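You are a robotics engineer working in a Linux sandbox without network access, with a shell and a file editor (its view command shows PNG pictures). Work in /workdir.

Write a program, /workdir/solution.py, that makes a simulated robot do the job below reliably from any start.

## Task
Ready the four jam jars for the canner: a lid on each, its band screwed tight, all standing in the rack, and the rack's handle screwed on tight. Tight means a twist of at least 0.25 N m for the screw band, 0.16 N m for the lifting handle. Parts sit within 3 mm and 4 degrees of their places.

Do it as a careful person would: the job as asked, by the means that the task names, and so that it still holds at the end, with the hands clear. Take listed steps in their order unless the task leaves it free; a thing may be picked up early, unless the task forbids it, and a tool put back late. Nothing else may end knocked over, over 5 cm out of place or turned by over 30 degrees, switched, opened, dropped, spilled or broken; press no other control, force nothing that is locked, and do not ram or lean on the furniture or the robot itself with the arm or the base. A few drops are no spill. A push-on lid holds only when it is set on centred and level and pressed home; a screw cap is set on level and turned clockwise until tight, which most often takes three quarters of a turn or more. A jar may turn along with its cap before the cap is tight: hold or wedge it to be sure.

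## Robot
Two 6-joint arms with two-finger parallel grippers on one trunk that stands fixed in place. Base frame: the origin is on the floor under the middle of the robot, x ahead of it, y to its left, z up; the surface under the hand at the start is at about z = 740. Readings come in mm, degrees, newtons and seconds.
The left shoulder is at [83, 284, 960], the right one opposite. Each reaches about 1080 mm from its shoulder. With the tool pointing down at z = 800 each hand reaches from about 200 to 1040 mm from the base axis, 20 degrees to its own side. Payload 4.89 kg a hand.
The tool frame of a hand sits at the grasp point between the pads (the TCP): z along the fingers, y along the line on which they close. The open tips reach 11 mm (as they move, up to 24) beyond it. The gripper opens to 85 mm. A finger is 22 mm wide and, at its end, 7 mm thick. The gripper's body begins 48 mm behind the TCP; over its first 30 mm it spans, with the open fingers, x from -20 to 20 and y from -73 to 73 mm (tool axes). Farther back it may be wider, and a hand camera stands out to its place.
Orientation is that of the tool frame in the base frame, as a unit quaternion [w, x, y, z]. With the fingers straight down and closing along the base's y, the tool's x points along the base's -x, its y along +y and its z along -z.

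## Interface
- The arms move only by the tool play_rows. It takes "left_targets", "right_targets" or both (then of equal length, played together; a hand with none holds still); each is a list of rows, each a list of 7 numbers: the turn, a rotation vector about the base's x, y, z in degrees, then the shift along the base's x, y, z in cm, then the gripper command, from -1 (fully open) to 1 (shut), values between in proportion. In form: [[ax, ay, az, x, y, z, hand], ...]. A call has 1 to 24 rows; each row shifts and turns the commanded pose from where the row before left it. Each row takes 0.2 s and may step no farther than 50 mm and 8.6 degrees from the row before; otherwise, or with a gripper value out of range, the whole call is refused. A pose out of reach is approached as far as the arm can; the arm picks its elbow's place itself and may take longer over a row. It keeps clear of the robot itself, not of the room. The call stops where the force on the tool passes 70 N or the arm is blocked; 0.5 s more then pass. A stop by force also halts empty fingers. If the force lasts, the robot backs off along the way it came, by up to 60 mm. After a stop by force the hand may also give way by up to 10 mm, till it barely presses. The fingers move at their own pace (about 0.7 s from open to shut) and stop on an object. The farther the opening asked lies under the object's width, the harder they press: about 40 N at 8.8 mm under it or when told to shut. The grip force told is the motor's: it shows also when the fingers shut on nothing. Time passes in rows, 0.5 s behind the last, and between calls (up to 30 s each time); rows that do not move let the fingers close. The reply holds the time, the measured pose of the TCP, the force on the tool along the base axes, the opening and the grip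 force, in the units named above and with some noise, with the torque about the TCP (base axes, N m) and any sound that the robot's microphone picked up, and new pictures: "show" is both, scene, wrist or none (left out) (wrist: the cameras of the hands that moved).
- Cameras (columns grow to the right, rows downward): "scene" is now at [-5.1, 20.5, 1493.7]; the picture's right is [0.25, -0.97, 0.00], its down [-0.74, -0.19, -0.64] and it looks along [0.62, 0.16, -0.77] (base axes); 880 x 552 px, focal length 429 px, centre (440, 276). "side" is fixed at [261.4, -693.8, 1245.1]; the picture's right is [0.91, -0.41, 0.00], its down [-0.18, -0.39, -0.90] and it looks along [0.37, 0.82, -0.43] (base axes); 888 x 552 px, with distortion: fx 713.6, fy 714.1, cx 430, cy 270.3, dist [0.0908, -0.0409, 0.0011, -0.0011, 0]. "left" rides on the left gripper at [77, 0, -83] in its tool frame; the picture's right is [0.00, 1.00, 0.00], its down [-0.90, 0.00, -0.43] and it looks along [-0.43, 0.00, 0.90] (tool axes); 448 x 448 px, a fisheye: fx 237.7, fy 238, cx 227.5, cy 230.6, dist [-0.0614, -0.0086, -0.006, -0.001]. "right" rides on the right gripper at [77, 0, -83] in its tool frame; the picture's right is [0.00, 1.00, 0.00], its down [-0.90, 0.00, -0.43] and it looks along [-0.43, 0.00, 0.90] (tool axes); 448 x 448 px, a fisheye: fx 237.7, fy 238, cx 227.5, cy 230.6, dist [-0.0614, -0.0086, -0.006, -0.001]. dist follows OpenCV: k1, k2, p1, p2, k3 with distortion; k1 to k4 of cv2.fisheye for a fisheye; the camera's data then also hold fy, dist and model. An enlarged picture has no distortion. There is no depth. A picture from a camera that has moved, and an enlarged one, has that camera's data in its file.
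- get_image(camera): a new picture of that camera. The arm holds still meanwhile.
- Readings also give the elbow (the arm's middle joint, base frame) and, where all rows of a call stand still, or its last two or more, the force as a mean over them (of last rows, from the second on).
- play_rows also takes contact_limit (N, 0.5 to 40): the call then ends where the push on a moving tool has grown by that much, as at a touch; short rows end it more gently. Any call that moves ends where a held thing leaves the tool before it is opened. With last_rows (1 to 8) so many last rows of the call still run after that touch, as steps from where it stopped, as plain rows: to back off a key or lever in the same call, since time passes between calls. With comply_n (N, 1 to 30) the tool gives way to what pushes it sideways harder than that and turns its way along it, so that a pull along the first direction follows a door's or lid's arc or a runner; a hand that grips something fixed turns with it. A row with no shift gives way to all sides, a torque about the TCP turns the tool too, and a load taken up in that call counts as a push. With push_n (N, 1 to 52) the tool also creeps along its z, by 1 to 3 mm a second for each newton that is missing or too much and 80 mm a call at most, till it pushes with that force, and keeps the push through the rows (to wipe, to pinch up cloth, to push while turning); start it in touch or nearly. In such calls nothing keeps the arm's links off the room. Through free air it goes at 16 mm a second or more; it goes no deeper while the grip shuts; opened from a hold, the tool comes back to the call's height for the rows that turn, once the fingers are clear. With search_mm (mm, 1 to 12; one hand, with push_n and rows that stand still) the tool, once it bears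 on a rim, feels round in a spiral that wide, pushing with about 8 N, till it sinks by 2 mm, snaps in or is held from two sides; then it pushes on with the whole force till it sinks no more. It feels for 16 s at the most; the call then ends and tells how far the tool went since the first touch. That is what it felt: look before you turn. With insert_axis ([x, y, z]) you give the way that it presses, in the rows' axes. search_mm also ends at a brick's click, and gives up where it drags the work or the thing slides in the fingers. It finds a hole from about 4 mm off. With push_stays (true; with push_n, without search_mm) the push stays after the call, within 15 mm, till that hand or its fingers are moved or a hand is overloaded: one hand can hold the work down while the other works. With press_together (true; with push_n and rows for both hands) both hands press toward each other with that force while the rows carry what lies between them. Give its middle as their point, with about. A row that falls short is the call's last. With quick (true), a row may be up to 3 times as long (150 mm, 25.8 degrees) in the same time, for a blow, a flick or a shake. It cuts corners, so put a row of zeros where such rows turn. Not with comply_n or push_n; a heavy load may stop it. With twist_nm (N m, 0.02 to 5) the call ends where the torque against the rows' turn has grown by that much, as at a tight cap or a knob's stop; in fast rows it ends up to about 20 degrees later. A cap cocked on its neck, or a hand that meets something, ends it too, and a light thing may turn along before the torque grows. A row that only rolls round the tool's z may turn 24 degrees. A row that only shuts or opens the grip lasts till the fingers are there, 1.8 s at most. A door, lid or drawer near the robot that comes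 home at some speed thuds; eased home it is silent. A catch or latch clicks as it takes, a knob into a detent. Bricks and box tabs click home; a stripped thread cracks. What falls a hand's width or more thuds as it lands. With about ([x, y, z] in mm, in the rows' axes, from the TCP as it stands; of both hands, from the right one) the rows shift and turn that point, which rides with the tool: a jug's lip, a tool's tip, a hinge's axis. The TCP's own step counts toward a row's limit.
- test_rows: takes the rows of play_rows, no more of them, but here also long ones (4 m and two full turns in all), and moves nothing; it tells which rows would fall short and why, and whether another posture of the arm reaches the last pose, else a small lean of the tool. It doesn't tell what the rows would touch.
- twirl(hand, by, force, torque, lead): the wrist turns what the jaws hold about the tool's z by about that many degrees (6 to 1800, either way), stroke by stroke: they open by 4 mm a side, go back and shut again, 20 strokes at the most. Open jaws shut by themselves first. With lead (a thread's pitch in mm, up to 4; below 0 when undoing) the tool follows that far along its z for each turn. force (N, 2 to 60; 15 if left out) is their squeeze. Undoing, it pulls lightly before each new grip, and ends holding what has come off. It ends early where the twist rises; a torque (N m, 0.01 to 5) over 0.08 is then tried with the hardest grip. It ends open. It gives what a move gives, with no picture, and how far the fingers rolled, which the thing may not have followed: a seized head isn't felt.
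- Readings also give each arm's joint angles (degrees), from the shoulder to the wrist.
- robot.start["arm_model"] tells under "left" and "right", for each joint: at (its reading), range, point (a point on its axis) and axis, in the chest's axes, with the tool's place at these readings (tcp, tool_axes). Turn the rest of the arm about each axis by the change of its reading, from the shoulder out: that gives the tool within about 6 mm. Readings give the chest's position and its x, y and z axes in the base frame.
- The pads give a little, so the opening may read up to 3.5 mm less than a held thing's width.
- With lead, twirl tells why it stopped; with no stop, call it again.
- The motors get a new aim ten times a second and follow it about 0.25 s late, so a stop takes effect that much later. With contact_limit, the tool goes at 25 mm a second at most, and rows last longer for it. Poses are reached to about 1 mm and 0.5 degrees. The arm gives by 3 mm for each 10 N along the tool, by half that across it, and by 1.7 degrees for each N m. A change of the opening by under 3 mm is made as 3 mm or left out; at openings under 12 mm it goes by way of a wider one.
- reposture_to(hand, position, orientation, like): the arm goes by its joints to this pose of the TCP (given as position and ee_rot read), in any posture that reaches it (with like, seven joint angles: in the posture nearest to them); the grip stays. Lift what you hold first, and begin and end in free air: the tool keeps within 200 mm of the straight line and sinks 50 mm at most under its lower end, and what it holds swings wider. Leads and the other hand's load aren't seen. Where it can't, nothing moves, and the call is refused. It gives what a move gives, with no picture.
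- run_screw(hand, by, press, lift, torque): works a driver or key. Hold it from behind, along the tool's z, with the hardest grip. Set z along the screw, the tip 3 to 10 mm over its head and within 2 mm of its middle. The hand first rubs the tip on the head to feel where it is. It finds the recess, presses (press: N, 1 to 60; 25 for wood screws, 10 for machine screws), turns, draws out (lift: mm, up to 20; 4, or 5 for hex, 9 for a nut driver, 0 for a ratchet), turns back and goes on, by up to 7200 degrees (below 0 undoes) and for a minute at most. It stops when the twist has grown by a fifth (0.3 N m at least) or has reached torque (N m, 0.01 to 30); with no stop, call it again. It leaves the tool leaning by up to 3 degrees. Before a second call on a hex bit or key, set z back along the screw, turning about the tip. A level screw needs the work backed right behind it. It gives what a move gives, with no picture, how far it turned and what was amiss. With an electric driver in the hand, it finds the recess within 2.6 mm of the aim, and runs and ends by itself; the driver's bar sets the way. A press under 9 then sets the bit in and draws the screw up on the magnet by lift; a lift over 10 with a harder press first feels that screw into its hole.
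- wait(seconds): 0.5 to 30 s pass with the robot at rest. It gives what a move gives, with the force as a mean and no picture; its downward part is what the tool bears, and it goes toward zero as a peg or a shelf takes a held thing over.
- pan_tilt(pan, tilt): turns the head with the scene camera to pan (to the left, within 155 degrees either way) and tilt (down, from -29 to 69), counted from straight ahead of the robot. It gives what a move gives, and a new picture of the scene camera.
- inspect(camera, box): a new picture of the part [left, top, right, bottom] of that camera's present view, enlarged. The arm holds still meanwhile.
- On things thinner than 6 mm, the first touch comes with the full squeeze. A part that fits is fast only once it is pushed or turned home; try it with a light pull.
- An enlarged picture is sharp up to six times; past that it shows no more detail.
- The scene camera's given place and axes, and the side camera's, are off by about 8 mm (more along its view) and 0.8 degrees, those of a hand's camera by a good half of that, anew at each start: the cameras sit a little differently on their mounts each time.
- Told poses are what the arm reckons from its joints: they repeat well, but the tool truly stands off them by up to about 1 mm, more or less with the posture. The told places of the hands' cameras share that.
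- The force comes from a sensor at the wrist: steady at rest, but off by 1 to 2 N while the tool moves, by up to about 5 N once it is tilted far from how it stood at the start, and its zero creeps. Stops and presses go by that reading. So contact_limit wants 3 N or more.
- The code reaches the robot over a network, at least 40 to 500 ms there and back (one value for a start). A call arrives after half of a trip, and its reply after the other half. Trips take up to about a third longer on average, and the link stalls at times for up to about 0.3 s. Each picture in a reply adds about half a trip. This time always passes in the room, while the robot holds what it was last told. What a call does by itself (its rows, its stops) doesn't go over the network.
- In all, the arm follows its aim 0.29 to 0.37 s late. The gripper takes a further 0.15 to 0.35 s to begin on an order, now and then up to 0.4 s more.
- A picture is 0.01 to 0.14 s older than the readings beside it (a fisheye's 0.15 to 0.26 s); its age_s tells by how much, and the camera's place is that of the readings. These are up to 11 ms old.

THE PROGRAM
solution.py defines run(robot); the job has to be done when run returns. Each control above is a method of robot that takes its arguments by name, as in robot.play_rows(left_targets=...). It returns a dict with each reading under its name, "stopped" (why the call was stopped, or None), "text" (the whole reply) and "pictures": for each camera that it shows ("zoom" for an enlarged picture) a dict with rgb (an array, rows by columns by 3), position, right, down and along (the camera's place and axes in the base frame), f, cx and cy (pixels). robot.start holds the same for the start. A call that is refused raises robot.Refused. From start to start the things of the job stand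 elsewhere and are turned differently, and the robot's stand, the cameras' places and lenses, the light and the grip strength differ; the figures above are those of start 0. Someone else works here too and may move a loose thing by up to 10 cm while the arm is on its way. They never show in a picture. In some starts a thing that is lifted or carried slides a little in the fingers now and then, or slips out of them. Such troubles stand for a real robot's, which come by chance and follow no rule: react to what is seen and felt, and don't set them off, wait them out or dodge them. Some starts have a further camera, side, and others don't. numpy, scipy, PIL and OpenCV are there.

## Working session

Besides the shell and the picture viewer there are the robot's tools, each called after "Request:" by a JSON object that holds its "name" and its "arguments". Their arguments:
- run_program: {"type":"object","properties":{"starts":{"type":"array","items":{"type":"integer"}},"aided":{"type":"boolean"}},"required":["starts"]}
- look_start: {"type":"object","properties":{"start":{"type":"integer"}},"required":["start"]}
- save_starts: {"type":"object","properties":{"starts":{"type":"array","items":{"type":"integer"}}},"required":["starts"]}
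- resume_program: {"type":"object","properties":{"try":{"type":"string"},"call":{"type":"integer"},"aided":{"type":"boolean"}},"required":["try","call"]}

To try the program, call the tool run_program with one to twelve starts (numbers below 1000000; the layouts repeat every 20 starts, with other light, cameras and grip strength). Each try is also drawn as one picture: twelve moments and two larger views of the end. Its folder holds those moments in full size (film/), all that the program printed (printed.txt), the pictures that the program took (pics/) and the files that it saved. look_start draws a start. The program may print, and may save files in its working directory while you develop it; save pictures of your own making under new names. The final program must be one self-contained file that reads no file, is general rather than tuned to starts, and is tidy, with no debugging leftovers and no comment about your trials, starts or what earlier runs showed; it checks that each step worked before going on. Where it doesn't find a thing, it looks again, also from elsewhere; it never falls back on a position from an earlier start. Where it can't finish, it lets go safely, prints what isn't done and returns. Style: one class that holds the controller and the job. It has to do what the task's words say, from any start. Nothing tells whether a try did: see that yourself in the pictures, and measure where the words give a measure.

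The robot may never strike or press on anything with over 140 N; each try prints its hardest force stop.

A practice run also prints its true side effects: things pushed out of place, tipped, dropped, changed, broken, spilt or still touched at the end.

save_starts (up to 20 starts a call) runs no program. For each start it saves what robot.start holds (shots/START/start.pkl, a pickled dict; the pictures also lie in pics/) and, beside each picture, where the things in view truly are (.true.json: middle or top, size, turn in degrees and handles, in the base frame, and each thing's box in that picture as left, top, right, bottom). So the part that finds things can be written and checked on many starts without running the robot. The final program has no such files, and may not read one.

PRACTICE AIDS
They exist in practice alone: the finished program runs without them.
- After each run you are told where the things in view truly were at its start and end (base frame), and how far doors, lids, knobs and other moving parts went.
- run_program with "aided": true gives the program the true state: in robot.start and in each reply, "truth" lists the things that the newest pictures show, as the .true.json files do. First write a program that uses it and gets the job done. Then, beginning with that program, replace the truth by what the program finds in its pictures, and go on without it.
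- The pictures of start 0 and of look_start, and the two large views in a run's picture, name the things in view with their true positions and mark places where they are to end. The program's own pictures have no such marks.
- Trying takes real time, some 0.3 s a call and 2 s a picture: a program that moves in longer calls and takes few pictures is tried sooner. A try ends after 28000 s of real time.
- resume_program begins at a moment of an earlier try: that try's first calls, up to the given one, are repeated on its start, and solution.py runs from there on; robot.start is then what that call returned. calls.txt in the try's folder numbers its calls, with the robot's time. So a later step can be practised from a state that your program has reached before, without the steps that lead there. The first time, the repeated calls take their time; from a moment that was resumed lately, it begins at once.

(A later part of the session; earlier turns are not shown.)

```bash
cd /workdir; sed -n 200,400p runs/026_start250/log.txt | cut -c1-260
```

```text
     closed[441.6 184.5 791. ] t4 s1.50
     jar[307.6 -67.8 779.1] t1 s1.37
     band[ 450.4 -240.8  756. ] t32 s1.28
     closed[509.4 123.8 790.9] t4 s1.25
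     closed[441.8  62.8 790.6] t6 s1.24
     handle[593.  -59.4 807.2] t0 s1.04
     rack[443.  122.6 740. ] t0 s0.97
     lid[ 539.8 -118.6  761.5] t31 s1.47
1016 #545 PUT_ON lid
1016 #545 SET_ASIDE 
1016 #545 EXAMINE 
1030 #549   look r lid[ 541.5 -115.6  766.5] t152 s0.58 d [0.1 0.  0. ] n4  ERR[-0.1 -0.5 -1.4]/t32
1030 #549 RAISED RuntimeError [('step', 1659), ('put_on', 1539), ('bring', 1450), ('set_aside', 1441)] ['lid[ 539.7 -118.5  761.6] t29 s0.99', 'lid[ 539.9 -118.5  761.6] t28 s0.91', 'lid[ 539.9 -118.6  761.6] t28 s0.90', 'lid[ 541.5 -115.6  766.5] t152 s0.58']
Trouble: the lid cannot be reached
1075 #575 stock missing [] 
     closed[441.2 184.1 790.9] t4 s1.49
     lid[ 539.8 -118.5  761.8] t31 s1.47
     jar[307.8 -67.3 779.5] t1 s1.38
     band[ 450.3 -240.4  756.2] t32 s1.26
     closed[509.2 123.6 791. ] t6 s1.26
     closed[441.5  62.7 790.8] t6 s1.24
     handle[592.8 -59.1 807.2] t0 s1.04
     rack[442.9 122.7 740. ] t0 s0.95
1075 #575 PUT_ON lid
1075 #575 SET_ASIDE 
1075 #575 EXAMINE 
1085 #579 RAISED RuntimeError [('step', 1659), ('put_on', 1539), ('bring', 1450), ('set_aside', 1440), ('examine', 1190), ('look', 1180)] ['lid[ 540.2 -118.5  761.2] t29 s0.98', 'lid[ 539.7 -118.8  762.3] t29 s0.89', 'lid[ 539.7 -118.8  762.3] t29 s0.88', 'lid
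Trouble: the lid is not where it was
1130 #605 stock missing [] 
     closed[442.2 185.3 790.8] t3 s1.45
     jar[307.6 -67.3 778.7] t1 s1.39
     closed[509.5 123.6 791. ] t5 s1.26
     band[ 450.3 -240.6  756. ] t32 s1.25
     closed[441.2  63.2 790.7] t6 s1.25
     handle[593.  -59.3 807.2] t0 s1.03
     rack[442.3 124.6 740. ] t0 s0.96
     lid[ 539.9 -118.4  761.7] t31 s1.46
1130 #605 PUT_ON lid
1130 #605 SET_ASIDE 
1130 #605 EXAMINE 
1143 #609 RAISED RuntimeError [('step', 1659), ('put_on', 1539), ('bring', 1450), ('set_aside', 1440), ('examine', 1190), ('look', 1180)] ['lid[ 540.1 -118.7  761.2] t29 s0.97', 'lid[ 539.7 -119.   762.6] t29 s0.89', 'lid[ 539.7 -119.   762.5] t29 s0.87', 'lid
Trouble: the lid is not where it was
1187 #635 stock missing [] 
     closed[442.1 185.2 790.9] t3 s1.52
     jar[307.9 -67.5 779. ] t1 s1.37
     band[ 450.5 -240.9  756.3] t32 s1.28
     closed[509.  123.1 791. ] t5 s1.27
     closed[441.7  62.7 790.9] t6 s1.22
     handle[593.  -59.4 807.3] t0 s1.02
     rack[441.6 124.7 740. ] t0 s0.95
     lid[ 539.9 -118.7  761.5] t31 s1.47
1187 #635 PUT_ON lid
1187 #635 SET_ASIDE 
1187 #635 EXAMINE 
1201 #639 RAISED RuntimeError [('step', 1659), ('put_on', 1539), ('bring', 1450), ('set_aside', 1440), ('examine', 1190), ('look', 1180)] ['lid[ 540.  -118.8  761.5] t29 s0.98', 'lid[ 539.6 -119.1  763. ] t29 s0.89', 'lid[ 539.6 -119.1  763. ] t29 s0.88', 'lid
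Trouble: the lid is not where it was
1246 #665 stock missing [] 
     closed[442.1 186.  790.7] t2 s1.49
     jar[307.7 -67.6 779. ] t1 s1.38
     band[ 450.4 -240.8  756.1] t32 s1.28
     closed[509.5 122.8 791.2] t6 s1.27
     closed[441.4  63.4 790.7] t6 s1.23
     handle[592.9 -59.4 807.4] t1 s1.02
     rack[442.5 123.4 740. ] t0 s0.99
     lid[ 540.1 -118.6  761.9] t31 s1.47
1246 #665 PUT_ON lid
1246 #665 SET_ASIDE 
1246 #665 EXAMINE 
1259 #669 RAISED RuntimeError [('step', 1659), ('put_on', 1539), ('bring', 1450), ('set_aside', 1440), ('examine', 1190), ('look', 1180)] ['lid[ 540.4 -118.7  761.3] t29 s0.99', 'lid[ 540.  -119.   762.2] t29 s0.90', 'lid[ 540.  -119.   762.3] t29 s0.88', 'lid
Trouble: the lid is not where it was
1304 #695 stock missing [] 
     closed[441.7 185.3 790.7] t3 s1.44
     jar[307.7 -67.5 779.1] t1 s1.38
     closed[509.2 123.7 790.6] t5 s1.28
     band[ 450.4 -240.5  756.4] t32 s1.28
     closed[441.1  62.8 790.8] t6 s1.21
     handle[592.9 -59.4 807.2] t1 s1.04
     rack[442.9 123.1 740. ] t0 s0.95
     lid[ 539.6 -118.7  761.4] t31 s1.48
1304 #695 PUT_ON lid
1304 #695 SET_ASIDE 
1304 #695 EXAMINE 
1317 #699 RAISED RuntimeError [('step', 1659), ('put_on', 1539), ('bring', 1450), ('set_aside', 1440), ('examine', 1190), ('look', 1180)] ['lid[ 540.1 -118.9  761.8] t29 s0.96', 'lid[ 539.7 -119.2  762.9] t29 s0.90', 'lid[ 539.7 -119.1  762.9] t29 s0.89', 'lid
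Trouble: the lid is not where it was
1361 #725 stock missing [] 
     closed[442.4 185.9 791. ] t2 s1.42
     jar[307.6 -67.4 778.9] t1 s1.37
     band[ 450.3 -240.7  756.7] t32 s1.28
     closed[509.1 123.5 791.4] t5 s1.26
     closed[441.5  62.7 791. ] t6 s1.22
     handle[592.9 -59.3 807.3] t1 s1.04
     rack[443.3 123.9 740. ] t0 s0.93
     lid[ 539.9 -118.6  762.1] t31 s1.47
1361 #725 PUT_ON lid
1361 #725 SET_ASIDE 
1361 #725 EXAMINE 
1375 #729 RAISED RuntimeError [('step', 1659), ('put_on', 1539), ('bring', 1450), ('set_aside', 1440), ('examine', 1190), ('look', 1180)] ['lid[ 540.1 -118.7  761.2] t29 s0.98', 'lid[ 539.7 -119.   762. ] t29 s0.90', 'lid[ 539.7 -119.   762.1] t29 s0.89', 'lid
Trouble: the lid is not where it was
1420 #755 stock missing [] 
     closed[442.4 187.  790.7] t1 s1.48
     jar[307.8 -67.5 779.3] t1 s1.37
     closed[509. 123. 791.] t6 s1.28
     band[ 450.3 -240.6  756.6] t32 s1.25
     closed[441.7  62.6 791.1] t5 s1.22
     handle[592.8 -59.3 807.5] t1 s1.03
     rack[443.1 123.1 740. ] t0 s0.94
     lid[ 539.8 -118.6  761.8] t31 s1.46
1420 #755 PUT_ON lid
1420 #755 SET_ASIDE 
1420 #755 EXAMINE 
1433 #759   look r lid[ 541.6 -116.   767.4] t152 s0.55 d [ 0.3 -0.2  0.4] n4  ERR[ 0.1 -0.8 -0.8]/t32
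1433 #759 RAISED RuntimeError [('step', 1659), ('put_on', 1539), ('bring', 1450), ('set_aside', 1441)] ['lid[ 540.4 -118.6  761.7] t29 s0.98', 'lid[ 540.1 -118.8  762.2] t28 s0.90', 'lid[ 540.1 -118.8  762.2] t28 s0.89', 'lid[ 541.6 -116.   767.4] t152 s0.55']
Trouble: the lid cannot be reached
1479 #785 stock missing [] 
     closed[442.8 186.3 790.7] t2 s1.49
     jar[307.6 -67.6 778.9] t1 s1.40
     closed[440.8  63.3 790.4] t6 s1.27
     band[ 450.1 -240.9  755.6] t32 s1.26
     closed[509.  123.2 791. ] t5 s1.23
     handle[592.8 -59.4 806.9] t0 s1.05
     rack[441.1 125.  740. ] t0 s0.94
     lid[ 539.7 -118.7  761.5] t31 s1.47
1479 #785 PUT_ON lid
1479 #785 SET_ASIDE 
1479 #785 EXAMINE 
1492 #789   look r lid[ 541.4 -115.9  767.2] t152 s0.56 d [ 0.2 -0.1  0.7] n4  ERR[-0.1 -0.8 -0.8]/t32
1492 #789 RAISED RuntimeError [('step', 1659), ('put_on', 1539), ('bring', 1450), ('set_aside', 1441)] ['lid[ 540.2 -118.6  761.5] t29 s0.97', 'lid[ 539.9 -118.8  762.2] t29 s0.90', 'lid[ 539.9 -118.8  762.2] t29 s0.90', 'lid[ 541.4 -115.9  767.2] t152 s0.56']
Trouble: the lid cannot be reached
1537 #815 stock missing [] 
     closed[441.9 186.8 790.5] t1 s1.47
     jar[307.9 -67.7 779.2] t1 s1.38
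     closed[509.2 123.3 791.1] t5 s1.28
     band[ 450.3 -240.7  756.3] t32 s1.27
     closed[441.1  63.  790.9] t6 s1.22
     handle[592.8 -59.5 807.6] t1 s1.04
     rack[442.4 122.9 740. ] t0 s0.96
     lid[ 539.7 -118.8  762.1] t31 s1.46
1537 #815 PUT_ON lid
1537 #815 SET_ASIDE 
1537 #815 EXAMINE 
1550 #819   look r lid[ 541.6 -115.8  766.7] t152 s0.56 d [ 0.4  0.1 -0.5] n4  ERR[ 0.1 -0.7 -1.4]/t32
1550 #819 RAISED RuntimeError [('step', 1659), ('put_on', 1539), ('bring', 1450), ('set_aside', 1441)] ['lid[ 540.  -118.7  761.9] t29 s0.98', 'lid[ 540.1 -118.7  761.6] t28 s0.91', 'lid[ 540.1 -118.7  761.6] t28 s0.90', 'lid[ 541.6 -115.8  766.7] t152 s0.56']
Trouble: the lid cannot be reached
1596 #845 stock missing [] 
     closed[443.  187.4 790.8] t2 s1.44
     jar[307.6 -67.3 778.7] t1 s1.38
     closed[509.6 123.5 790.8] t5 s1.28
     band[ 450.2 -240.8  756.2] t32 s1.28
     closed[441.5  63.  790.7] t5 s1.24
     handle[593.  -59.4 807.8] t0 s1.04
     rack[443.3 122.7 740. ] t0 s0.96
     lid[ 539.9 -118.5  761.9] t31 s1.47
1596 #845 PUT_ON lid
1596 #845 SET_ASIDE 
1596 #845 EXAMINE 
1609 #849 RAISED RuntimeError [('step', 1659), ('put_on', 1539), ('bring', 1450), ('set_aside', 1440), ('examine', 1190), ('look', 1180)] ['lid[ 540.3 -118.7  761. ] t29 s0.97', 'lid[ 539.9 -118.9  762. ] t29 s0.89', 'lid[ 539.9 -118.9  762. ] t29 s0.88', 'lid
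Trouble: the lid is not where it was
1653 #875 stock missing [] 
     closed[441.2 184.1 791.4] t4 s1.45
     jar[307.9 -67.7 779. ] t1 s1.38
     band[ 450.5 -240.7  756.3] t33 s1.28
     closed[447.7  58.3 791. ] t4 s1.27
     closed[508.6 123.2 790.9] t5 s1.24
     handle[593.  -59.6 807.5] t0 s1.05
     rack[443.2 122.8 740. ] t0 s0.94
     lid[ 540.  -118.8  762.2] t31 s1.47
1653 #875 PUT_ON lid
1653 #875 SET_ASIDE 
1653 #875 EXAMINE 
1665 #879   look r lid[ 541.2 -116.1  767.4] t152 s0.56 d [-0.3 -0.2  0.3] n4  ERR[-0.3 -1.  -0.5]/t32
1665 #879 RAISED RuntimeError [('step', 1659), ('put_on', 1539), ('bring', 1450), ('set_aside', 1441)] ['lid[ 540.  -118.7  761.5] t29 s0.98', 'lid[ 539.7 -119.   762.5] t29 s0.90', 'lid[ 539.7 -119.   762.5] t29 s0.90', 'lid[ 541.2 -116.1  767.4] t152 s0.56']
Trouble: the lid cannot be reached
Not done: a jar has no lid; only 3 of the jars stand closed in the rack; the handle is not screwed on
real 2024 s, cpu 216, clock 1670, MB 435
```

```bash
cd /workdir; sed -n 1,420p dev/p6.py
```

```text
# ---------------------------------------------------------------- the controller and the job

SURVEYS = [{"left": [(540, 430, 1030), (760, 470, 1080)], "right": [(540, -170, 1030), (760, -130, 1080)]},
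           {"left": [(400, 330, 1000), (660, 200, 1020)], "right": [(400, -130, 1000), (640, -400, 1020)]}]
LEAST_MATCH = dict(rack=0.6, closed=0.6, banded=0.6, lidded=0.55, jar=0.65, lid=0.9, band=0.8, handle=0.5)
THREADS = {"band": Record(pitch=4.0, depth=6.0, push=10, snug=0.13, tight=0.52),
           "handle": Record(pitch=1.25, depth=3.5, push=8, snug=0.09, tight=0.34)}
NAMES = dict(rack="rack", closed="closed jar", banded="jar with a loose band", lidded="jar with a lid", jar="jar",
             lid="lid", band="band", handle="handle")
FAULTS = dict(jar="a jar has no lid", lidded="a jar has no band", banded="a band is not tight")


class Canner:
    """Drives the two arms through the job. A step that goes wrong raises RuntimeError."""

    def __init__(self, robot):
        self.robot = robot
        self.readings = dict(robot.start)
        self.opening = dict.fromkeys(HANDS, 85.0)
        self.load = dict.fromkeys(HANDS)
        self.fix = dict.fromkeys(HANDS, np.zeros(6))
        self.wood = dict.fromkeys(HANDS)
        self.room = Record(floor=np.full((1, 1), TABLE + BOARD), space=np.full((1, 1, 1), 999.0), failed=[])
        self.calibrated = self.handle_tight = False
        self.wanted = dict(rack=1, closed=0, banded=0, lidded=0, jar=4, lid=4, band=4, handle=1)
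        self.things, self.posts, self.aims = [], [], []
        self.station = None

    # ------------------------------------------------------------ moving

    def call(self, control, **arguments):
        reply = getattr(self.robot, control)(**arguments)
        self.readings.update(reply)
        return reply

    def tool(self, hand, readings=None):
        readings = readings or self.readings
        w, x, y, z = readings[hand + "_ee_rot"]
        return frame(readings[hand + "_position"], Rotation.from_quat([x, y, z, w]).as_matrix())

    def width(self, hand):
        return self.readings[hand + "_grip_width"]

    def play(self, hand, moves, **options):
        """Play moves of a turn and a shift each. True if a limit among the options ended them."""
        fingers = 1 - 2 * self.opening[hand] / 85
        rows = [[*map(float, move[:3]), *(float(mm) / 10 for mm in move[3:]), fingers] for move in moves]
        for first in range(0, len(rows), 24):
            stopped = self.call("play_rows", **{hand + "_targets": rows[first:first + 24]}, **options)["stopped"]
            load = self.load[hand]
            if load and self.width(hand) < load.grip.width - 5:
                self.load[hand] = None
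                raise RuntimeError(f"the {NAMES[load.kind]} slipped out of the {hand} hand")
            if stopped and not ("contact_limit" in options or "twist_nm" in options):
                raise RuntimeError(stopped)
            if stopped:
                return True
        return False

    def follow(self, hand, path, rest=0, **options):
        turns = Rotation.from_matrix(path.axes[1:] @ path.axes[:-1].transpose(0, 2, 1)).as_rotvec(degrees=True)
        moves = np.hstack([turns, np.diff(path.place, axis=0)])
        return self.play(hand, np.vstack([moves, np.zeros((rest, 6))]), **options)

    def line(self, hand, goal, step, **options):
        start = self.tool(hand)
        return self.follow(hand, joined(start, blend(start, goal, step)), **options)

    def settle(self, hand, goal):
        """Take out what is left between the tool and its goal, in free air."""
        for _ in range(2):
            tool = self.tool(hand)
            if (np.linalg.norm(goal.place - tool.place) > 0.45
                    or np.linalg.norm(turn_vector(goal.axes @ tool.axes.T)) > 0.35):
                self.line(hand, goal, 8)

    def roll(self, hand, angle):
        """Turn the tool on the spot, counterclockwise as seen from above."""
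        count = int(1 + abs(angle) / 22)
        move = [*(-self.tool(hand).axes[:, 2] * angle / count), 0, 0, 0]
        self.play(hand, [move] * count + [np.zeros(6)] * 2)

    def grip(self, hand, opening):
        self.opening[hand] = min(opening, 85.0)
        self.play(hand, np.zeros((1, 6)))

    def obstacles(self, *without):
        return [thing for thing in self.things + self.posts if not any(thing is other for other in without)]

    def gaps(self, hand, tools):
        """The clearance of the hand, its load and its arm at these poses."""
        load = self.load[hand]
        points = hull(self.width(hand)) if load else hull(self.width(hand), self.opening[hand])
        if load:
            points = np.vstack([np.pad(np.vstack(rims(load)), ((0, 0), (0, 1)), constant_values=3), points])
        return clearance(hand, tools, points, self.room, self.obstacles(), self.tool(OTHER[hand]))

    def route(self, hand, goal):
        """The first way to a pose that keeps well clear of everything, or None."""
        best, best_slack = None, -12
        for path in routes(hand, self.tool(hand), goal):
            arm = posture(hand, path)
            if arm.margin.min() < -4 or np.abs(np.diff(arm.roll, prepend=arm.roll[0])).max() > 45:
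                continue
            gaps = self.gaps(hand, path)
            run = np.cumsum(np.linalg.norm(np.diff(path.place, axis=0, prepend=path.place[:1]), axis=1))
            need = np.minimum(22, np.minimum(gaps[0] + 0.3 * np.maximum(run - 50, 0),
                                             gaps[-1] + 0.3 * np.maximum(run[-1] - run - 50, 0)))
            slack = (gaps - need).min() if gaps.min() > min(2, gaps[0] - 1, gaps[-1] - 1) else -99
            if slack > best_slack:
                best, best_slack = path, slack
            if slack > -1.5:
                break
        return best

    def travel(self, hand, goal):
        path = self.route(hand, goal)
        if path is None:
            raise RuntimeError(f"the {hand} hand has no free way")
        if len(path.place) > 1:
            self.follow(hand, path, rest=2)
        if np.linalg.norm(self.tool(hand).place - goal.place) > 6:
            raise RuntimeError(f"the {hand} hand fell short")

    def hover(self, hand, tool):
        """Go to this pose, or to the nearest one above it or towards the arm that is free."""
        inward = unit((shoulder(hand) - tool.place) * [1, 1, 0])
        steps = np.array([pull * inward + lift * UP
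                          for pull in (0, 25, 50, 90, 140, -30, -70) for lift in (0, 30, 70, 130)])
        tools = shifted(tool, steps[np.argsort(np.linalg.norm(steps, axis=1))])
        free = (self.gaps(hand, tools) > 12) & (posture(hand, tools).margin > 0)
        if not free.any():
            raise RuntimeError(f"the {hand} hand has no room to look")
        self.travel(hand, one_of(tools, np.argmax(free)))

    def park(self, hand):
        """Move a hand out of the way; the other one goes first if it stands in the way."""
        if np.linalg.norm(self.tool(hand).place - parking(hand).place) > 10:
            if self.route(hand, parking(hand)) is None:
                self.travel(OTHER[hand], parking(OTHER[hand]))
            self.travel(hand, parking(hand))

    # ------------------------------------------------------------ looking

    def all(self, *kinds):
        return [thing for thing in self.things if thing.kind in kinds]

    def carried(self, hand):
        """The pose of the hand's load in the base frame."""
        tool, load = self.tool(hand), self.load[hand]
        return pose(load.kind, tool.place + tool.axes @ load.centre, tool.axes @ load.axis)

    def picture(self, hand):
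        picture = self.call("get_image", camera=hand)["pictures"][hand]
        return make_view(picture, hand, self.tool(hand), self.width(hand), self.fix[hand])

    def zoom(self, hand, thing, behind=(), grow=14):
        """An enlarged picture of a thing; where it lies behind the other things given is left out."""
        then, now = self.tool(hand, self.robot.start), self.tool(hand)
        lens = camera(self.robot.start["pictures"][hand], then, self.fix[hand])
        if thing.kind == "rack":
            points = thing.centre + 1.45 * RACK_HALF * heading(np.arange(0, 360, 20))
        else:
            points = np.vstack(rims(thing, grow))
        pixels = project(lens, then.place + (points - now.place) @ now.axes @ then.axes.T)
        middle, half = (pixels.max(0) + pixels.min(0)) / 2, np.ptp(pixels, axis=0).max() / 2
        box = np.clip([middle - half, middle + half], 0, lens.size).astype(int)
        if np.diff(box, axis=0).min() < 30:
            raise RuntimeError(f"the {NAMES[thing.kind]} is out of sight")
        picture = self.call("inspect", camera=hand, box=box.ravel().tolist())["pictures"]["zoom"]
        return make_view(picture, hand, self.tool(hand), self.width(hand), self.fix[hand], self.wood[hand],
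                         [points for other in behind for points in rims(other, 2)])

    def look(self, hand, thing):
        """Bring a thing's pose up to date from where the hand stands; one not known to be level takes two views."""
        behind = [self.carried(hand)] if self.load[hand] else []
        if thing.kind == "rack":
            behind += [other for other in self.all(*JARS, "handle") if level_distance(other.centre, thing.centre) < 130]
        least = LEAST_MATCH[thing.kind] * (0.6 if thing.kind == "handle" and self.on_stud(thing) else 1)
        views = [self.zoom(hand, thing, behind)]
        found = locate(thing, views)
        if np.linalg.norm(found.centre - thing.centre) > 6 or found.score < least:
            found = best_of(found, locate(recognise(thing, views, as_it_is=9), views))
        if max(tilt_of(found), tilt_of(thing)) > 0.1 and not self.load[hand]:
            tool = self.tool(hand)
            asides = shifted(tool, np.outer([50, -50], tool.axes[:, 1]))
            gaps = self.gaps(hand, asides)
            if gaps.max() > 12:
                self.travel(hand, one_of(asides, np.argmax(gaps)))
                views.append(self.zoom(hand, found))
                found = best_of(locate(found, views), locate(thing, views))
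        if thing.kind in ("jar", "lid", "band") and found.score < 1.3:
            other_way = flipped(found, views)
            found = other_way if other_way.score > found.score + 0.05 else found
        if found.score < least:
            self.room.disproved.append(pose(thing.kind, thing.centre))
            raise RuntimeError(f"the {NAMES[thing.kind]} is not where it was")
        thing.centre, thing.axis = found.centre, found.axis

    def examine(self, thing):
        """Take a near look at a thing from above."""
        hand = min(HANDS, key=lambda hand: level_distance(thing.centre, shoulder(hand)))
        outward = np.degrees(np.arctan2(*(thing.centre - shoulder(hand))[1::-1]))
        self.park(OTHER[hand])
        self.opening[hand] = 85.0
        self.hover(hand, frame(thing.centre + 150 * UP - 30 * heading(outward), down(outward)))
        self.look(hand, thing)

    def fit_load(self, hand, view, guess, spread):
        """The pose of the load in the tool's frame, as the view shows it near a guess."""
        tool, load = self.tool(hand), self.load[hand]
        x, y, z = tool.axes.T
        guess = pose(load.kind, tool.place + tool.axes @ guess.centre, tool.axes @ guess.axis)
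        swing = y * (0.6 if load.kind == "handle" else 1.5)
        pivot = load.grip.height * guess.axis
        ways = np.array([[*x, 0, 0, 0], [*y * 0.3, 0, 0, 0], [*z, 0, 0, 0],
                         [*np.cross(pivot, np.radians(swing)), *swing]])
        found = search(guess, [view], ways, spread, 0.5)
        fit = snap(found, [view], ways, (1.5, 1.0, 0.7)) if spread > 1 else found
        return pose(load.kind, (fit.centre - tool.place) @ tool.axes, fit.axis @ tool.axes, found.score)

    def look_at_load(self, hand):
        """See whether the load has slid or swung between the fingers since it was taken."""
        load, view = self.load[hand], self.zoom(hand, self.carried(hand))
        stayed = self.fit_load(hand, view, load.seen, 0.5)
        if stayed.score < 0.8 * load.seen.score:
            seen = best_of(*(self.fit_load(hand, view, load.seen, spread) for spread in (2, 4)))
            if seen.score > max(0.75 * load.seen.score, 1.25 * stayed.score):
                load.centre = load.centre + (seen.centre - load.seen.centre) * [1, 0, 1]
                load.axis, load.seen = align(load.seen.axis, seen.axis) @ load.axis, seen

    def turn_and_look(self, hand, place, take):
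        """What the function takes at three rolls of the hand over a place."""
        outward = np.degrees(np.arctan2(*(place - shoulder(hand))[1::-1])) + 10 * SIDE[hand]
        way = 1 if posture(hand, self.tool(hand)).roll * SIDE[hand] < 0 else -1
        self.hover(hand, frame(place, down(outward - 115 * way)))
        taken = [take()]
        for _ in range(2):
            self.roll(hand, 115 * way)
            taken.append(take())
        return taken

    def calibrate(self, hand, views):
        """Find how a hand's camera truly sits on its mount by rolling it over the lids."""
        lids = lids_on_posts(views)
        if not lids:
            raise RuntimeError("no lid is in sight")
        self.park(OTHER[hand])
        nearest = min(lids, key=lambda lid: level_distance(lid.centre, shoulder(hand)))
        wide, close = zip(*self.turn_and_look(hand, nearest.centre + 225 * UP,
                                              lambda: (self.picture(hand), self.zoom(hand, nearest, grow=24))))
        close += tuple(self.turn_and_look(hand, nearest.centre + 140 * UP, lambda: self.zoom(hand, nearest, grow=24)))
        groups = [lid_edges(nearest, close)] + [lid_edges(lid, wide) for lid in lids]
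        if len(groups[0].edges) < 4:
            raise RuntimeError("the lid is not where it was")
        self.fix[hand] = calibrate(groups)

    def take_stock(self):
        """Look over the whole table and find every thing of the job."""
        views, known = [], self.things
        for survey in SURVEYS:
            for hand in HANDS:
                self.park(OTHER[hand])
                self.opening[hand] = 85.0
                for place in survey[hand]:
                    views += self.turn_and_look(hand, np.array(place, float), lambda: self.picture(hand))
                self.wood[hand] = np.median([view.wood for view in views if view.hand == hand], 0)
            if not self.calibrated:
                self.room = map_room(views)
                for hand in ("right", "left"):
                    self.calibrate(hand, views)
                for view in views:
                    mount(view, self.fix[view.hand])
                self.room, self.calibrated = map_room(views), True
            self.things = identify(views, self.room, self.wanted, known)
            if not self.missing():
                break
        for whole, parts in (("banded", ("lidded", "band")), ("lidded", ("jar", "lid"))):
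            if whole in self.missing():
                self.recount([whole], parts)
                self.things = identify(views, self.room, self.wanted, self.things)
        self.posts = self.posts or [pose("post", [*lid.centre[:2], TABLE + 26]) for lid in self.all("lid")
                                    if 20 < lid.centre[2] - TABLE < 40]

    def missing(self):
        return [kind for kind, count in self.wanted.items() if len(self.all(kind)) < count]

    def recount(self, old, new):
        for kind in old:
            self.wanted[kind] -= 1
        for kind in new:
            self.wanted[kind] += 1

    # ------------------------------------------------------------ picking and placing

    def plan(self, thing, goals, support=None, hands=HANDS):
        """The best hand and grasp with which the thing can be picked up and put on one of the goals."""
        plans, others = [], self.obstacles(thing, support)
        for hand in hands:
            now, far = self.tool(hand), level_distance(thing.centre, shoulder(hand))
            for rank, grip in enumerate(GRIPS[thing.kind][:1 if support and thing.kind == "handle" else None]):
                tools, worth = rate(hand, thing, grip, self.room, others)
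                if worth.max() < 0:
                    continue
                worth -= 0.012 * np.abs(posture(hand, tools).roll - posture(hand, now).roll).reshape(worth.shape)
                puts = np.max([rate(hand, goal, grip, self.room, others)[1] for goal in goals], (0, 2))
                total = np.where((worth > 0) & (puts[:, None] > 0), worth + 0.5 * puts[:, None], -1)
                index = np.argmax(total)
                if total.max() > 0:
                    plans.append(Record(thing=thing, hand=hand, grip=grip, lean=grip.leans[index // len(ROLLS)],
                                        tool=one_of(tools, index), worth=total.max() - 9 * min(rank, 1) - 0.004 * far))
        return max(plans, key=lambda plan: plan.worth, default=None)

    def close_on(self, hand, grip, tool):
        """Feel the way in with open fingers and shut them on a thing of the grip's width."""
        self.opening[hand] = grip.width + 14
        before = shifted(tool, -grip.back * tool.axes[:, 2])
        self.travel(hand, before)
        self.settle(hand, before)
        if self.line(hand, tool, 5, contact_limit=6) and np.linalg.norm(self.tool(hand).place - tool.place) > 2:
            raise RuntimeError(f"the {hand} hand met something on its way in")
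        self.settle(hand, tool)
        self.shut(hand, grip)

    def shut(self, hand, grip):
        self.grip(hand, grip.shut)
        if not -3.5 < self.width(hand) - grip.width < 2.5:
            raise RuntimeError(f"the {hand} hand closed to {self.width(hand)} mm, not {grip.width}")

    def back_out(self, hand, grip):
        """Open the fingers and draw them out from round the thing."""
        self.load[hand] = None
        self.grip(hand, grip.width + 12)
        tool = self.tool(hand)
        self.line(hand, shifted(tool, -grip.back * tool.axes[:, 2]), 14)

    def view_point(self, hand, grip, tool):
        self.aims.append(tool)
        self.hover(hand, shifted(tool, -(grip.back + 65) * tool.axes[:, 2]))

    def take(self, hand, thing, grip, lean, tool):
        """Close the hand on a thing, which then is its load."""
        self.close_on(hand, grip, tool)
        tool = self.tool(hand)
        self.things = [other for other in self.things if other is not thing]
        load = pose(thing.kind, (thing.centre - tool.place) @ tool.axes * [1, 0, 1], thing.axis @ tool.axes * [1, 0, 1])
        load.grip, load.stood = Record(**{**vars(grip), "leans": np.array([lean])}), thing.axis
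        self.load[hand] = load
        load.seen = self.fit_load(hand, self.zoom(hand, self.carried(hand)), load, 1.2)

    def fetch(self, things, goals, support=None):
        """Pick up one of the things so that it can go on a goal; the hand that has it, or None."""
        plans = [self.plan(thing, goals, support) for thing in things]
        plan = max(filter(None, plans), key=lambda plan: plan.worth, default=None)
        if not plan:
            return None
        hand, thing = plan.hand, plan.thing
        self.park(OTHER[hand])
        self.opening[hand] = 85.0
        for _ in range(3):
            self.view_point(hand, plan.grip, plan.tool)
            self.look(hand, thing)
            seen_from, plan = plan.tool, self.plan(thing, goals, support, [hand])
            if not plan:
                return None
            if (np.linalg.norm(plan.tool.place - seen_from.place) < 15
                    and np.linalg.norm(turn_vector(plan.tool.axes @ seen_from.axes.T)) < 50):
                break
        self.take(hand, thing, plan.grip, plan.lean, plan.tool)
        self.line(hand, shifted(self.tool(hand), LIFT * UP), 9)
        return hand

    def aim(self, hand, goals, support=None):
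        """The goal that the load can best be put on, and the tool's pose there."""
        for drop in (0, 4, 12):
            options = []
            for goal in goals:
                raised = pose(goal.kind, goal.centre + drop * UP, goal.axis)
                tools, worth = rate(hand, raised, self.load[hand].grip, self.room, self.obstacles(support))
                worth = worth[0] - 0.012 * np.abs(posture(hand, tools).roll - posture(hand, self.tool(hand)).roll)
                options.append((worth.max(), goal, one_of(tools, np.argmax(worth))))
            worth, goal, tool = max(options, key=lambda option: option[0], default=(-1, None, None))
            if worth > 0:
                return goal, tool
        raise RuntimeError(f"there is no room to put the {NAMES[self.load[hand].kind]} down")

    def lower(self, hand, goal, tool, above, past):
        """Lower the load onto its goal until it touches; how far above the goal that was."""
        load = self.load[hand]
        axes = align(tool.axes @ load.axis, goal.axis) @ tool.axes
        seat = frame(goal.centre - axes @ load.centre, axes)
        self.travel(hand, shifted(seat, above * UP))
        self.settle(hand, shifted(seat, above * UP))
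        self.line(hand, shifted(seat, -past * UP), 2.5, contact_limit=7 if load.kind in JARS else 4)
        return self.tool(hand).place[2] - seat.place[2]

    def leave(self, hand, goal):
        """Let go of the load at its goal and see how it has come to rest."""
        grip = self.load[hand].grip
        self.things.append(goal)
        self.back_out(hand, grip)
        self.opening[hand] = 85.0
        self.hover(hand, shifted(self.tool(hand), -65 * self.tool(hand).axes[:, 2]))
        self.look(hand, goal)

    def put_down(self, hand, goals):
        """Put the load on the table at one of the goals."""
        goal, tool = self.aim(hand, goals)
        if goal.kind in ("handle", "lid", "band"):
            self.hover(hand, shifted(tool, 40 * UP))
            self.look_at_load(hand)
        self.lower(hand, goal, tool, 36 if goal.kind in JARS else 25, 12)
        self.leave(hand, goal)

    def resting_places(self, kind, without=None, tilt=0):
        """Poses for a thing on free spots of the table, away from the station."""
        spots = free_spots(self.room, self.obstacles(without))
        if self.station is not None:
            spots.sort(key=lambda spot: -min(level_distance(spot, self.station), 170))
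```

```bash
cd /workdir; sed -n 420,900p dev/p6.py
```

```text
            spots.sort(key=lambda spot: -min(level_distance(spot, self.station), 170))
        axes = heading(np.arange(0, 360, 90)) if tilt == 90 else [UP * np.cos(np.radians(tilt))]
        return [pose(kind, spot + lowest(kind, axis) * UP, axis) for spot in spots[:6 // len(axes)] for axis in axes]

    def turn_over(self, giver, kind):
        """Pass a load that is upside down to the other hand, which puts it down the right way up."""
        taker, held, grip = OTHER[giver], self.load[giver].grip, GRIPS[kind][0]
        shown = pose(kind, [560, 100 * SIDE[giver], 1140], heading(-120 * SIDE[giver]) + 0.55 * UP)
        gives, takes = grasps(shown, held, held.leans, ROLLS), grasps(shown, grip, [0], ROLLS + 90)
        ease = sum(np.minimum(arm.margin, 25) - 0.02 * np.abs(arm.roll)
                   for arm in (posture(giver, gives), posture(taker, takes)))
        gaps = self.gaps(giver, shifted(gives, -(held.back + 70) * shown.axis))
        if gaps.max() < 15:
            raise RuntimeError(f"there is no room to turn the {kind} over")
        index = np.argmax(np.where(gaps < 15, -np.inf, ease))
        self.travel(giver, one_of(gives, index))
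        self.opening[taker] = 85.0
        self.view_point(taker, grip, one_of(takes, index))
        self.take(taker, shown, grip, 0, one_of(takes, index))
        self.back_out(giver, held)
        self.line(giver, shifted(self.tool(giver), -70 * shown.axis), 14)
        self.park(giver)
        self.put_down(taker, self.resting_places(kind))

    def set_aside(self, things):
        """Move one of the things to a free spot, where it is easier to take: upright if that can be done."""
        for examined in (False, True):
            for tilt in (0, 90):
                for thing in things:
                    if thing.kind in ("lid", "band") and tilt_of(thing) > 135:
                        hand = not tilt and self.fetch([thing], [thing])
                        if hand:
                            return self.turn_over(hand, thing.kind)
                    goals = self.resting_places(thing.kind, thing, tilt)
                    hand = goals and (not tilt or thing.kind in JARS + ("handle",)) and self.fetch([thing], goals)
                    if hand:
                        return self.put_down(hand, goals)
            if not examined:
                self.examine(things[0])
        raise RuntimeError(f"the {NAMES[things[0].kind]} cannot be reached")

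    def bring(self, things, support, goals):
        """Fetch one of the things and hold it over its goal on the support, which is looked at anew.

        Gives the hand, the goal and the tool's pose there; None if a thing had to be set aside first.
        """
        hand = self.fetch(things, goals(), support)
        if not hand:
            return self.set_aside(things)
        goal, tool = self.aim(hand, goals(), support)
        lift = 110 if support.kind == "rack" else 45
        self.hover(hand, shifted(tool, lift * UP - 48 * unit(tool.axes[:, 0] * [1, 1, 0])))
        self.look(hand, support)
        if tilt_of(support) > 5:
            raise RuntimeError("the jar does not stand upright")
        self.look_at_load(hand)
        return hand, min(goals(), key=lambda other: level_distance(other.centre, goal.centre)), tool

    # ------------------------------------------------------------ screwing

    def twist(self, hand):
        return self.readings[hand + "_moment"][2]

    def screw(self, hand, part, grip, start, sweep):
        """Turn what the hand grips clockwise, stroke by stroke, until it is tight; it ends let go."""
        thread, turned, snug = THREADS[part.kind], 0.0, False
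        length = 360 * thread.depth / thread.pitch
        while turned < length + 900:
            zero, twist, first = self.twist(hand), 0.0, posture(hand, self.tool(hand)).roll
            left = sweep
            while left > 2 and twist < thread.tight:
                about = ((part.centre - self.tool(hand).place) * [1, 1, 0]).tolist()
                if snug:
                    self.play(hand, [[0, 0, -1, 0, 0, 0]] * (2 if twist < 0.3 * thread.tight else 1),
                              push_n=thread.push, about=about)
                else:
                    # The last part of the thread is taken slowly, so as not to run into its end.
                    easy = length - 40 - (turned + sweep - left)
                    stretch, pace = (min(left, easy), 8) if easy > 8 else (left, 3)
                    count = int(1 + stretch / pace)
                    snug = self.play(hand, [[0, 0, -stretch / count, 0, 0, 0]] * count, push_n=thread.push,
                                     twist_nm=thread.snug, about=about)
                twist = self.twist(hand) - zero
                left = sweep - abs(posture(hand, self.tool(hand)).roll - first)
            self.load[hand] = None
            if twist >= thread.tight:
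                return self.back_out(hand, grip)
            turned, snug = turned + sweep - left, snug and twist > 0.5 * thread.snug
            self.grip(hand, grip.width + 12)
            self.roll(hand, sweep - left)
            self.settle(hand, shifted(start, -min(turned / 360 * thread.pitch, thread.depth) * UP))
            self.shut(hand, grip)
        raise RuntimeError(f"the {part.kind} does not get tight")

    def take_to_screw(self, hand, part, support):
        """Look at a part that sits on its thread, take it where the stroke is widest, and screw it tight."""
        grip = GRIPS[part.kind][0]

        def stroke():
            start, sweep = widest_sweep(hand, pose(part.kind, part.centre), grip, self.room,
                                        self.obstacles(part, support), self.tool(OTHER[hand]))
            if sweep < 40:
                raise RuntimeError(f"there is no room to turn the {part.kind}")
            return start, sweep

        self.opening[hand] = 85.0
        self.view_point(hand, grip, stroke()[0])
        self.look(hand, part)
        start, sweep = stroke()
        self.close_on(hand, grip, start)
        self.screw(hand, part, grip, start, sweep)

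    # ------------------------------------------------------------ the steps of the job

    def choose_station(self, others):
        """Find a free spot at which both hands can work on a jar; the last one if it still serves."""
        for spot in ([] if self.station is None else [self.station]) + free_spots(self.room, others):
            if (all(level_distance(spot, other.centre) > 100 for other in others)
                    and plan_hold(pose("jar", spot + 41 * UP), self.room, others)):
                self.station = spot
                return
        raise RuntimeError("there is no room to work on a jar")

    def to_station(self, jars):
        """Stand one of the jars at the station."""
        self.choose_station(self.obstacles(*jars) if len(jars) == 1 else self.obstacles())
        goal = pose(jars[0].kind, self.station + 41 * UP)
        hand = self.fetch(jars, [goal])
        if hand:
            self.put_down(hand, [goal])
        else:
            self.set_aside(jars)

    def put_on(self, jar, kind, height, becomes):
        """Set a lid or a band on the jar."""
        parts = self.all(kind)
        parts = [part for part in parts if np.linalg.norm(part.centre - jar.centre - height * UP) < 35] or parts
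        brought = self.bring(parts, jar, lambda: [pose(kind, jar.centre + height * UP)])
        if not brought:
            return
        hand, goal, tool = brought
        self.lower(hand, goal, tool, 12 if kind == "lid" else 18, 2)
        self.leave(hand, goal)
        offset = goal.centre - jar.centre - height * UP
        if np.hypot(*offset[:2]) < 2.5 and -3.5 < offset[2] < 2.2 and tilt_of(goal) < 3.5:
            self.things = [thing for thing in self.things if thing is not goal]
            self.recount([jar.kind, kind], [becomes])
            jar.kind = becomes

    def tighten(self, jar):
        """One hand holds the jar from the side while the other screws its band down."""
        stood = jar.centre.copy()
        hold = plan_hold(pose("jar", stood), self.room, self.obstacles(jar))
        if not hold:
            return self.to_station([jar])
        holder, worker = hold.hand, OTHER[hold.hand]
        self.park(worker)
        self.opening[holder] = 85.0
        self.view_point(holder, HOLD, hold.tool)
        self.look(holder, jar)
        if np.linalg.norm(jar.centre - stood) > 6:
            return
        self.close_on(holder, HOLD, shifted(hold.tool, jar.centre - stood))
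        band = pose("band", jar.centre + BAND_REST * UP)
        self.take_to_screw(worker, band, jar)
        self.opening[worker] = 85.0
        self.hover(worker, shifted(self.tool(worker), 65 * UP))
        band.centre[2] = jar.centre[2] + BAND_SEAT
        self.look(worker, band)
        self.back_out(holder, HOLD)
        if band.centre[2] > jar.centre[2] + BAND_SEAT + 3 or tilt_of(band) > 4:
            raise RuntimeError("the band is stuck before its seat")
        self.recount(["banded"], ["closed"])
        jar.kind = "closed"
        jar.centre[:2] = band.centre[:2]

    def racked(self, jar):
        return tilt_of(jar) < 12 and any(
            np.linalg.norm(ring_places(rack) - jar.centre, axis=1).min() < 12 for rack in self.all("rack"))

    def to_rack(self, jars, rack):
        def goals():
            racked = [jar for jar in self.all("closed") if self.racked(jar)]
            return [pose("closed", place) for place in ring_places(rack)
                    if all(level_distance(jar.centre, place) > 30 for jar in racked)]

        brought = self.bring(jars, rack, goals)
        if brought:
            hand, goal, tool = brought
            if self.lower(hand, goal, tool, 36, 6) > 10:
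                raise RuntimeError("the jar does not go into its ring")
            self.leave(hand, goal)

    def on_stud(self, handle):
        return tilt_of(handle) < 12 and any(
            level_distance(handle.centre, rack.centre) < 15 for rack in self.all("rack"))

    def find_stud(self, hand, handle, start):
        """Lower the handle onto the stud; where it lands on top, lift it and try a little aside."""
        above, star = 20, np.arange(0, 360, 60)
        for asides in ([0 * UP], 1.5 * heading(star), 2.6 * heading(star + 30), 3 * heading(star)):
            for aside in asides:
                if self.lower(hand, pose("handle", handle.centre + aside), start, above, 3) < 4:
                    return
                self.line(hand, shifted(self.tool(hand), 4 * UP), 4)
                above = 13
            self.look_at_load(hand)
        raise RuntimeError("the handle does not go onto the stud")

    def fit_handle(self, handle, rack):
        """Set the handle on the rack's stud and screw it tight."""
        grip = GRIPS["handle"][0]
        if tilt_of(handle) > 12:
            return self.set_aside([handle])
        if self.on_stud(handle):
            hand = min(HANDS, key=lambda hand: level_distance(rack.centre, shoulder(hand)))
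            self.park(OTHER[hand])
            self.take_to_screw(hand, handle, rack)
        else:
            brought = self.bring([handle], rack, lambda: [pose("handle", rack.centre + HANDLE_REST * UP)])
            if not brought:
                return
            hand, handle, _ = brought
            start, sweep = widest_sweep(hand, handle, grip, self.room, self.obstacles(), self.tool(OTHER[hand]))
            if sweep < 40:
                raise RuntimeError("there is no room to turn the handle")
            self.find_stud(hand, handle, start)
            self.things.append(handle)
            self.screw(hand, handle, grip, start, sweep)
        self.opening[hand] = 85.0
        self.hover(hand, shifted(self.tool(hand), 65 * UP))
        handle.centre[2] = rack.centre[2] + HANDLE_SEAT
        self.look(hand, handle)
        if not self.on_stud(handle) or abs(handle.centre[2] - rack.centre[2] - HANDLE_SEAT) > 5:
            raise RuntimeError("the handle is not on its seat")
        self.handle_tight = True

    def step(self):
        """Do the next thing that the job needs; False when nothing is left that can be done."""
        rack, handles, self.aims = next(iter(self.all("rack")), None), self.all("handle"), []
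        on_rack = [thing for thing in self.all("jar", "handle", "band", "lid") if rack
                   and min(distance_to(rack, points).min() for points in rims(thing)) < 6
                   and not (thing.kind == "handle" and self.on_stud(thing))]
        loose = [jar for jar in self.all("closed") if not self.racked(jar)]
        ready = [jar for jar in self.all("jar") if self.station is not None
                 and level_distance(jar.centre, self.station) < 25 and tilt_of(jar) < 10]
        if self.station is None:
            self.choose_station(self.obstacles())
        elif on_rack:
            self.set_aside(on_rack)
        elif loose and rack:
            self.to_rack(loose, rack)
        elif self.all("banded"):
            self.tighten(self.all("banded")[0])
        elif self.all("lidded") and self.all("band"):
            self.put_on(self.all("lidded")[0], "band", BAND_REST, "banded")
        elif ready and self.all("lid"):
            self.put_on(ready[0], "lid", LID_SEAT, "lidded")
        elif self.all("jar") and self.all("lid"):
            self.to_station(self.all("jar"))
        elif handles and rack and self.wanted["closed"] == 4 and not self.handle_tight:
            self.fit_handle(handles[0], rack)
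        else:
            return False
        return True

    def let_go(self, hand):
        """Put down or release whatever the hand has, and draw it back."""
        load, tool = self.load[hand], self.tool(hand)
        if load:
            self.line(hand, shifted(tool, 30 * UP), 9)
            tilt = 90 * round(angle_between(load.stood, UP) / 90)
            self.put_down(hand, self.resting_places(load.kind) + self.resting_places(load.kind, tilt=tilt) * bool(tilt))
        elif tool.place[2] < TABLE + 170:
            self.grip(hand, max(self.opening[hand], self.width(hand) + 12))
            self.line(hand, shifted(tool, -60 * tool.axes[:, 2]), 10, contact_limit=15)

    def clear_hands(self):
        for action in (self.let_go, self.park):
            for hand in sorted(HANDS, key=lambda hand: self.tool(hand).axes[2, 2]):
                action(hand)

    def undone(self):
        notes = [fault for kind, fault in FAULTS.items() for _ in range(self.wanted[kind])]
        count = sum(self.racked(jar) for jar in self.all("closed"))
        notes += [f"only {count} of the jars stand closed in the rack"] * (count < 4)
        return notes + ["the handle is not screwed on"] * (not self.handle_tight)

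    def go_on(self):
        """Take step after step, as long as they bring the job forward."""
        idle, before = 0, self.undone()
        while self.step():
            idle, before = (idle + 1) * (self.undone() == before), self.undone()
            if idle > 7:
                raise RuntimeError("the work does not get on")

    def work(self):
        """Do the job; after a trouble, free the hands, look the table over and go on."""
        searches = 0
        for attempt in range(14):
            try:
                if attempt:
                    self.clear_hands()
                self.take_stock()
                self.go_on()
            except Exception as trouble:
                print("Trouble:", trouble)
                self.room.failed += self.aims
                continue
            searches += 1
            if not self.undone() or searches == 3:
                break
            print("Not found:", ", ".join(NAMES[kind] for kind in self.missing()))
        for _ in range(3):
            try:
                self.clear_hands()
                break
            except Exception as trouble:
                print("Trouble:", trouble)
        print("Not done: " + "; ".join(self.undone()) if self.undone() else "The jars are ready for the canner.")


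def run(robot):
    Canner(robot).work()
```

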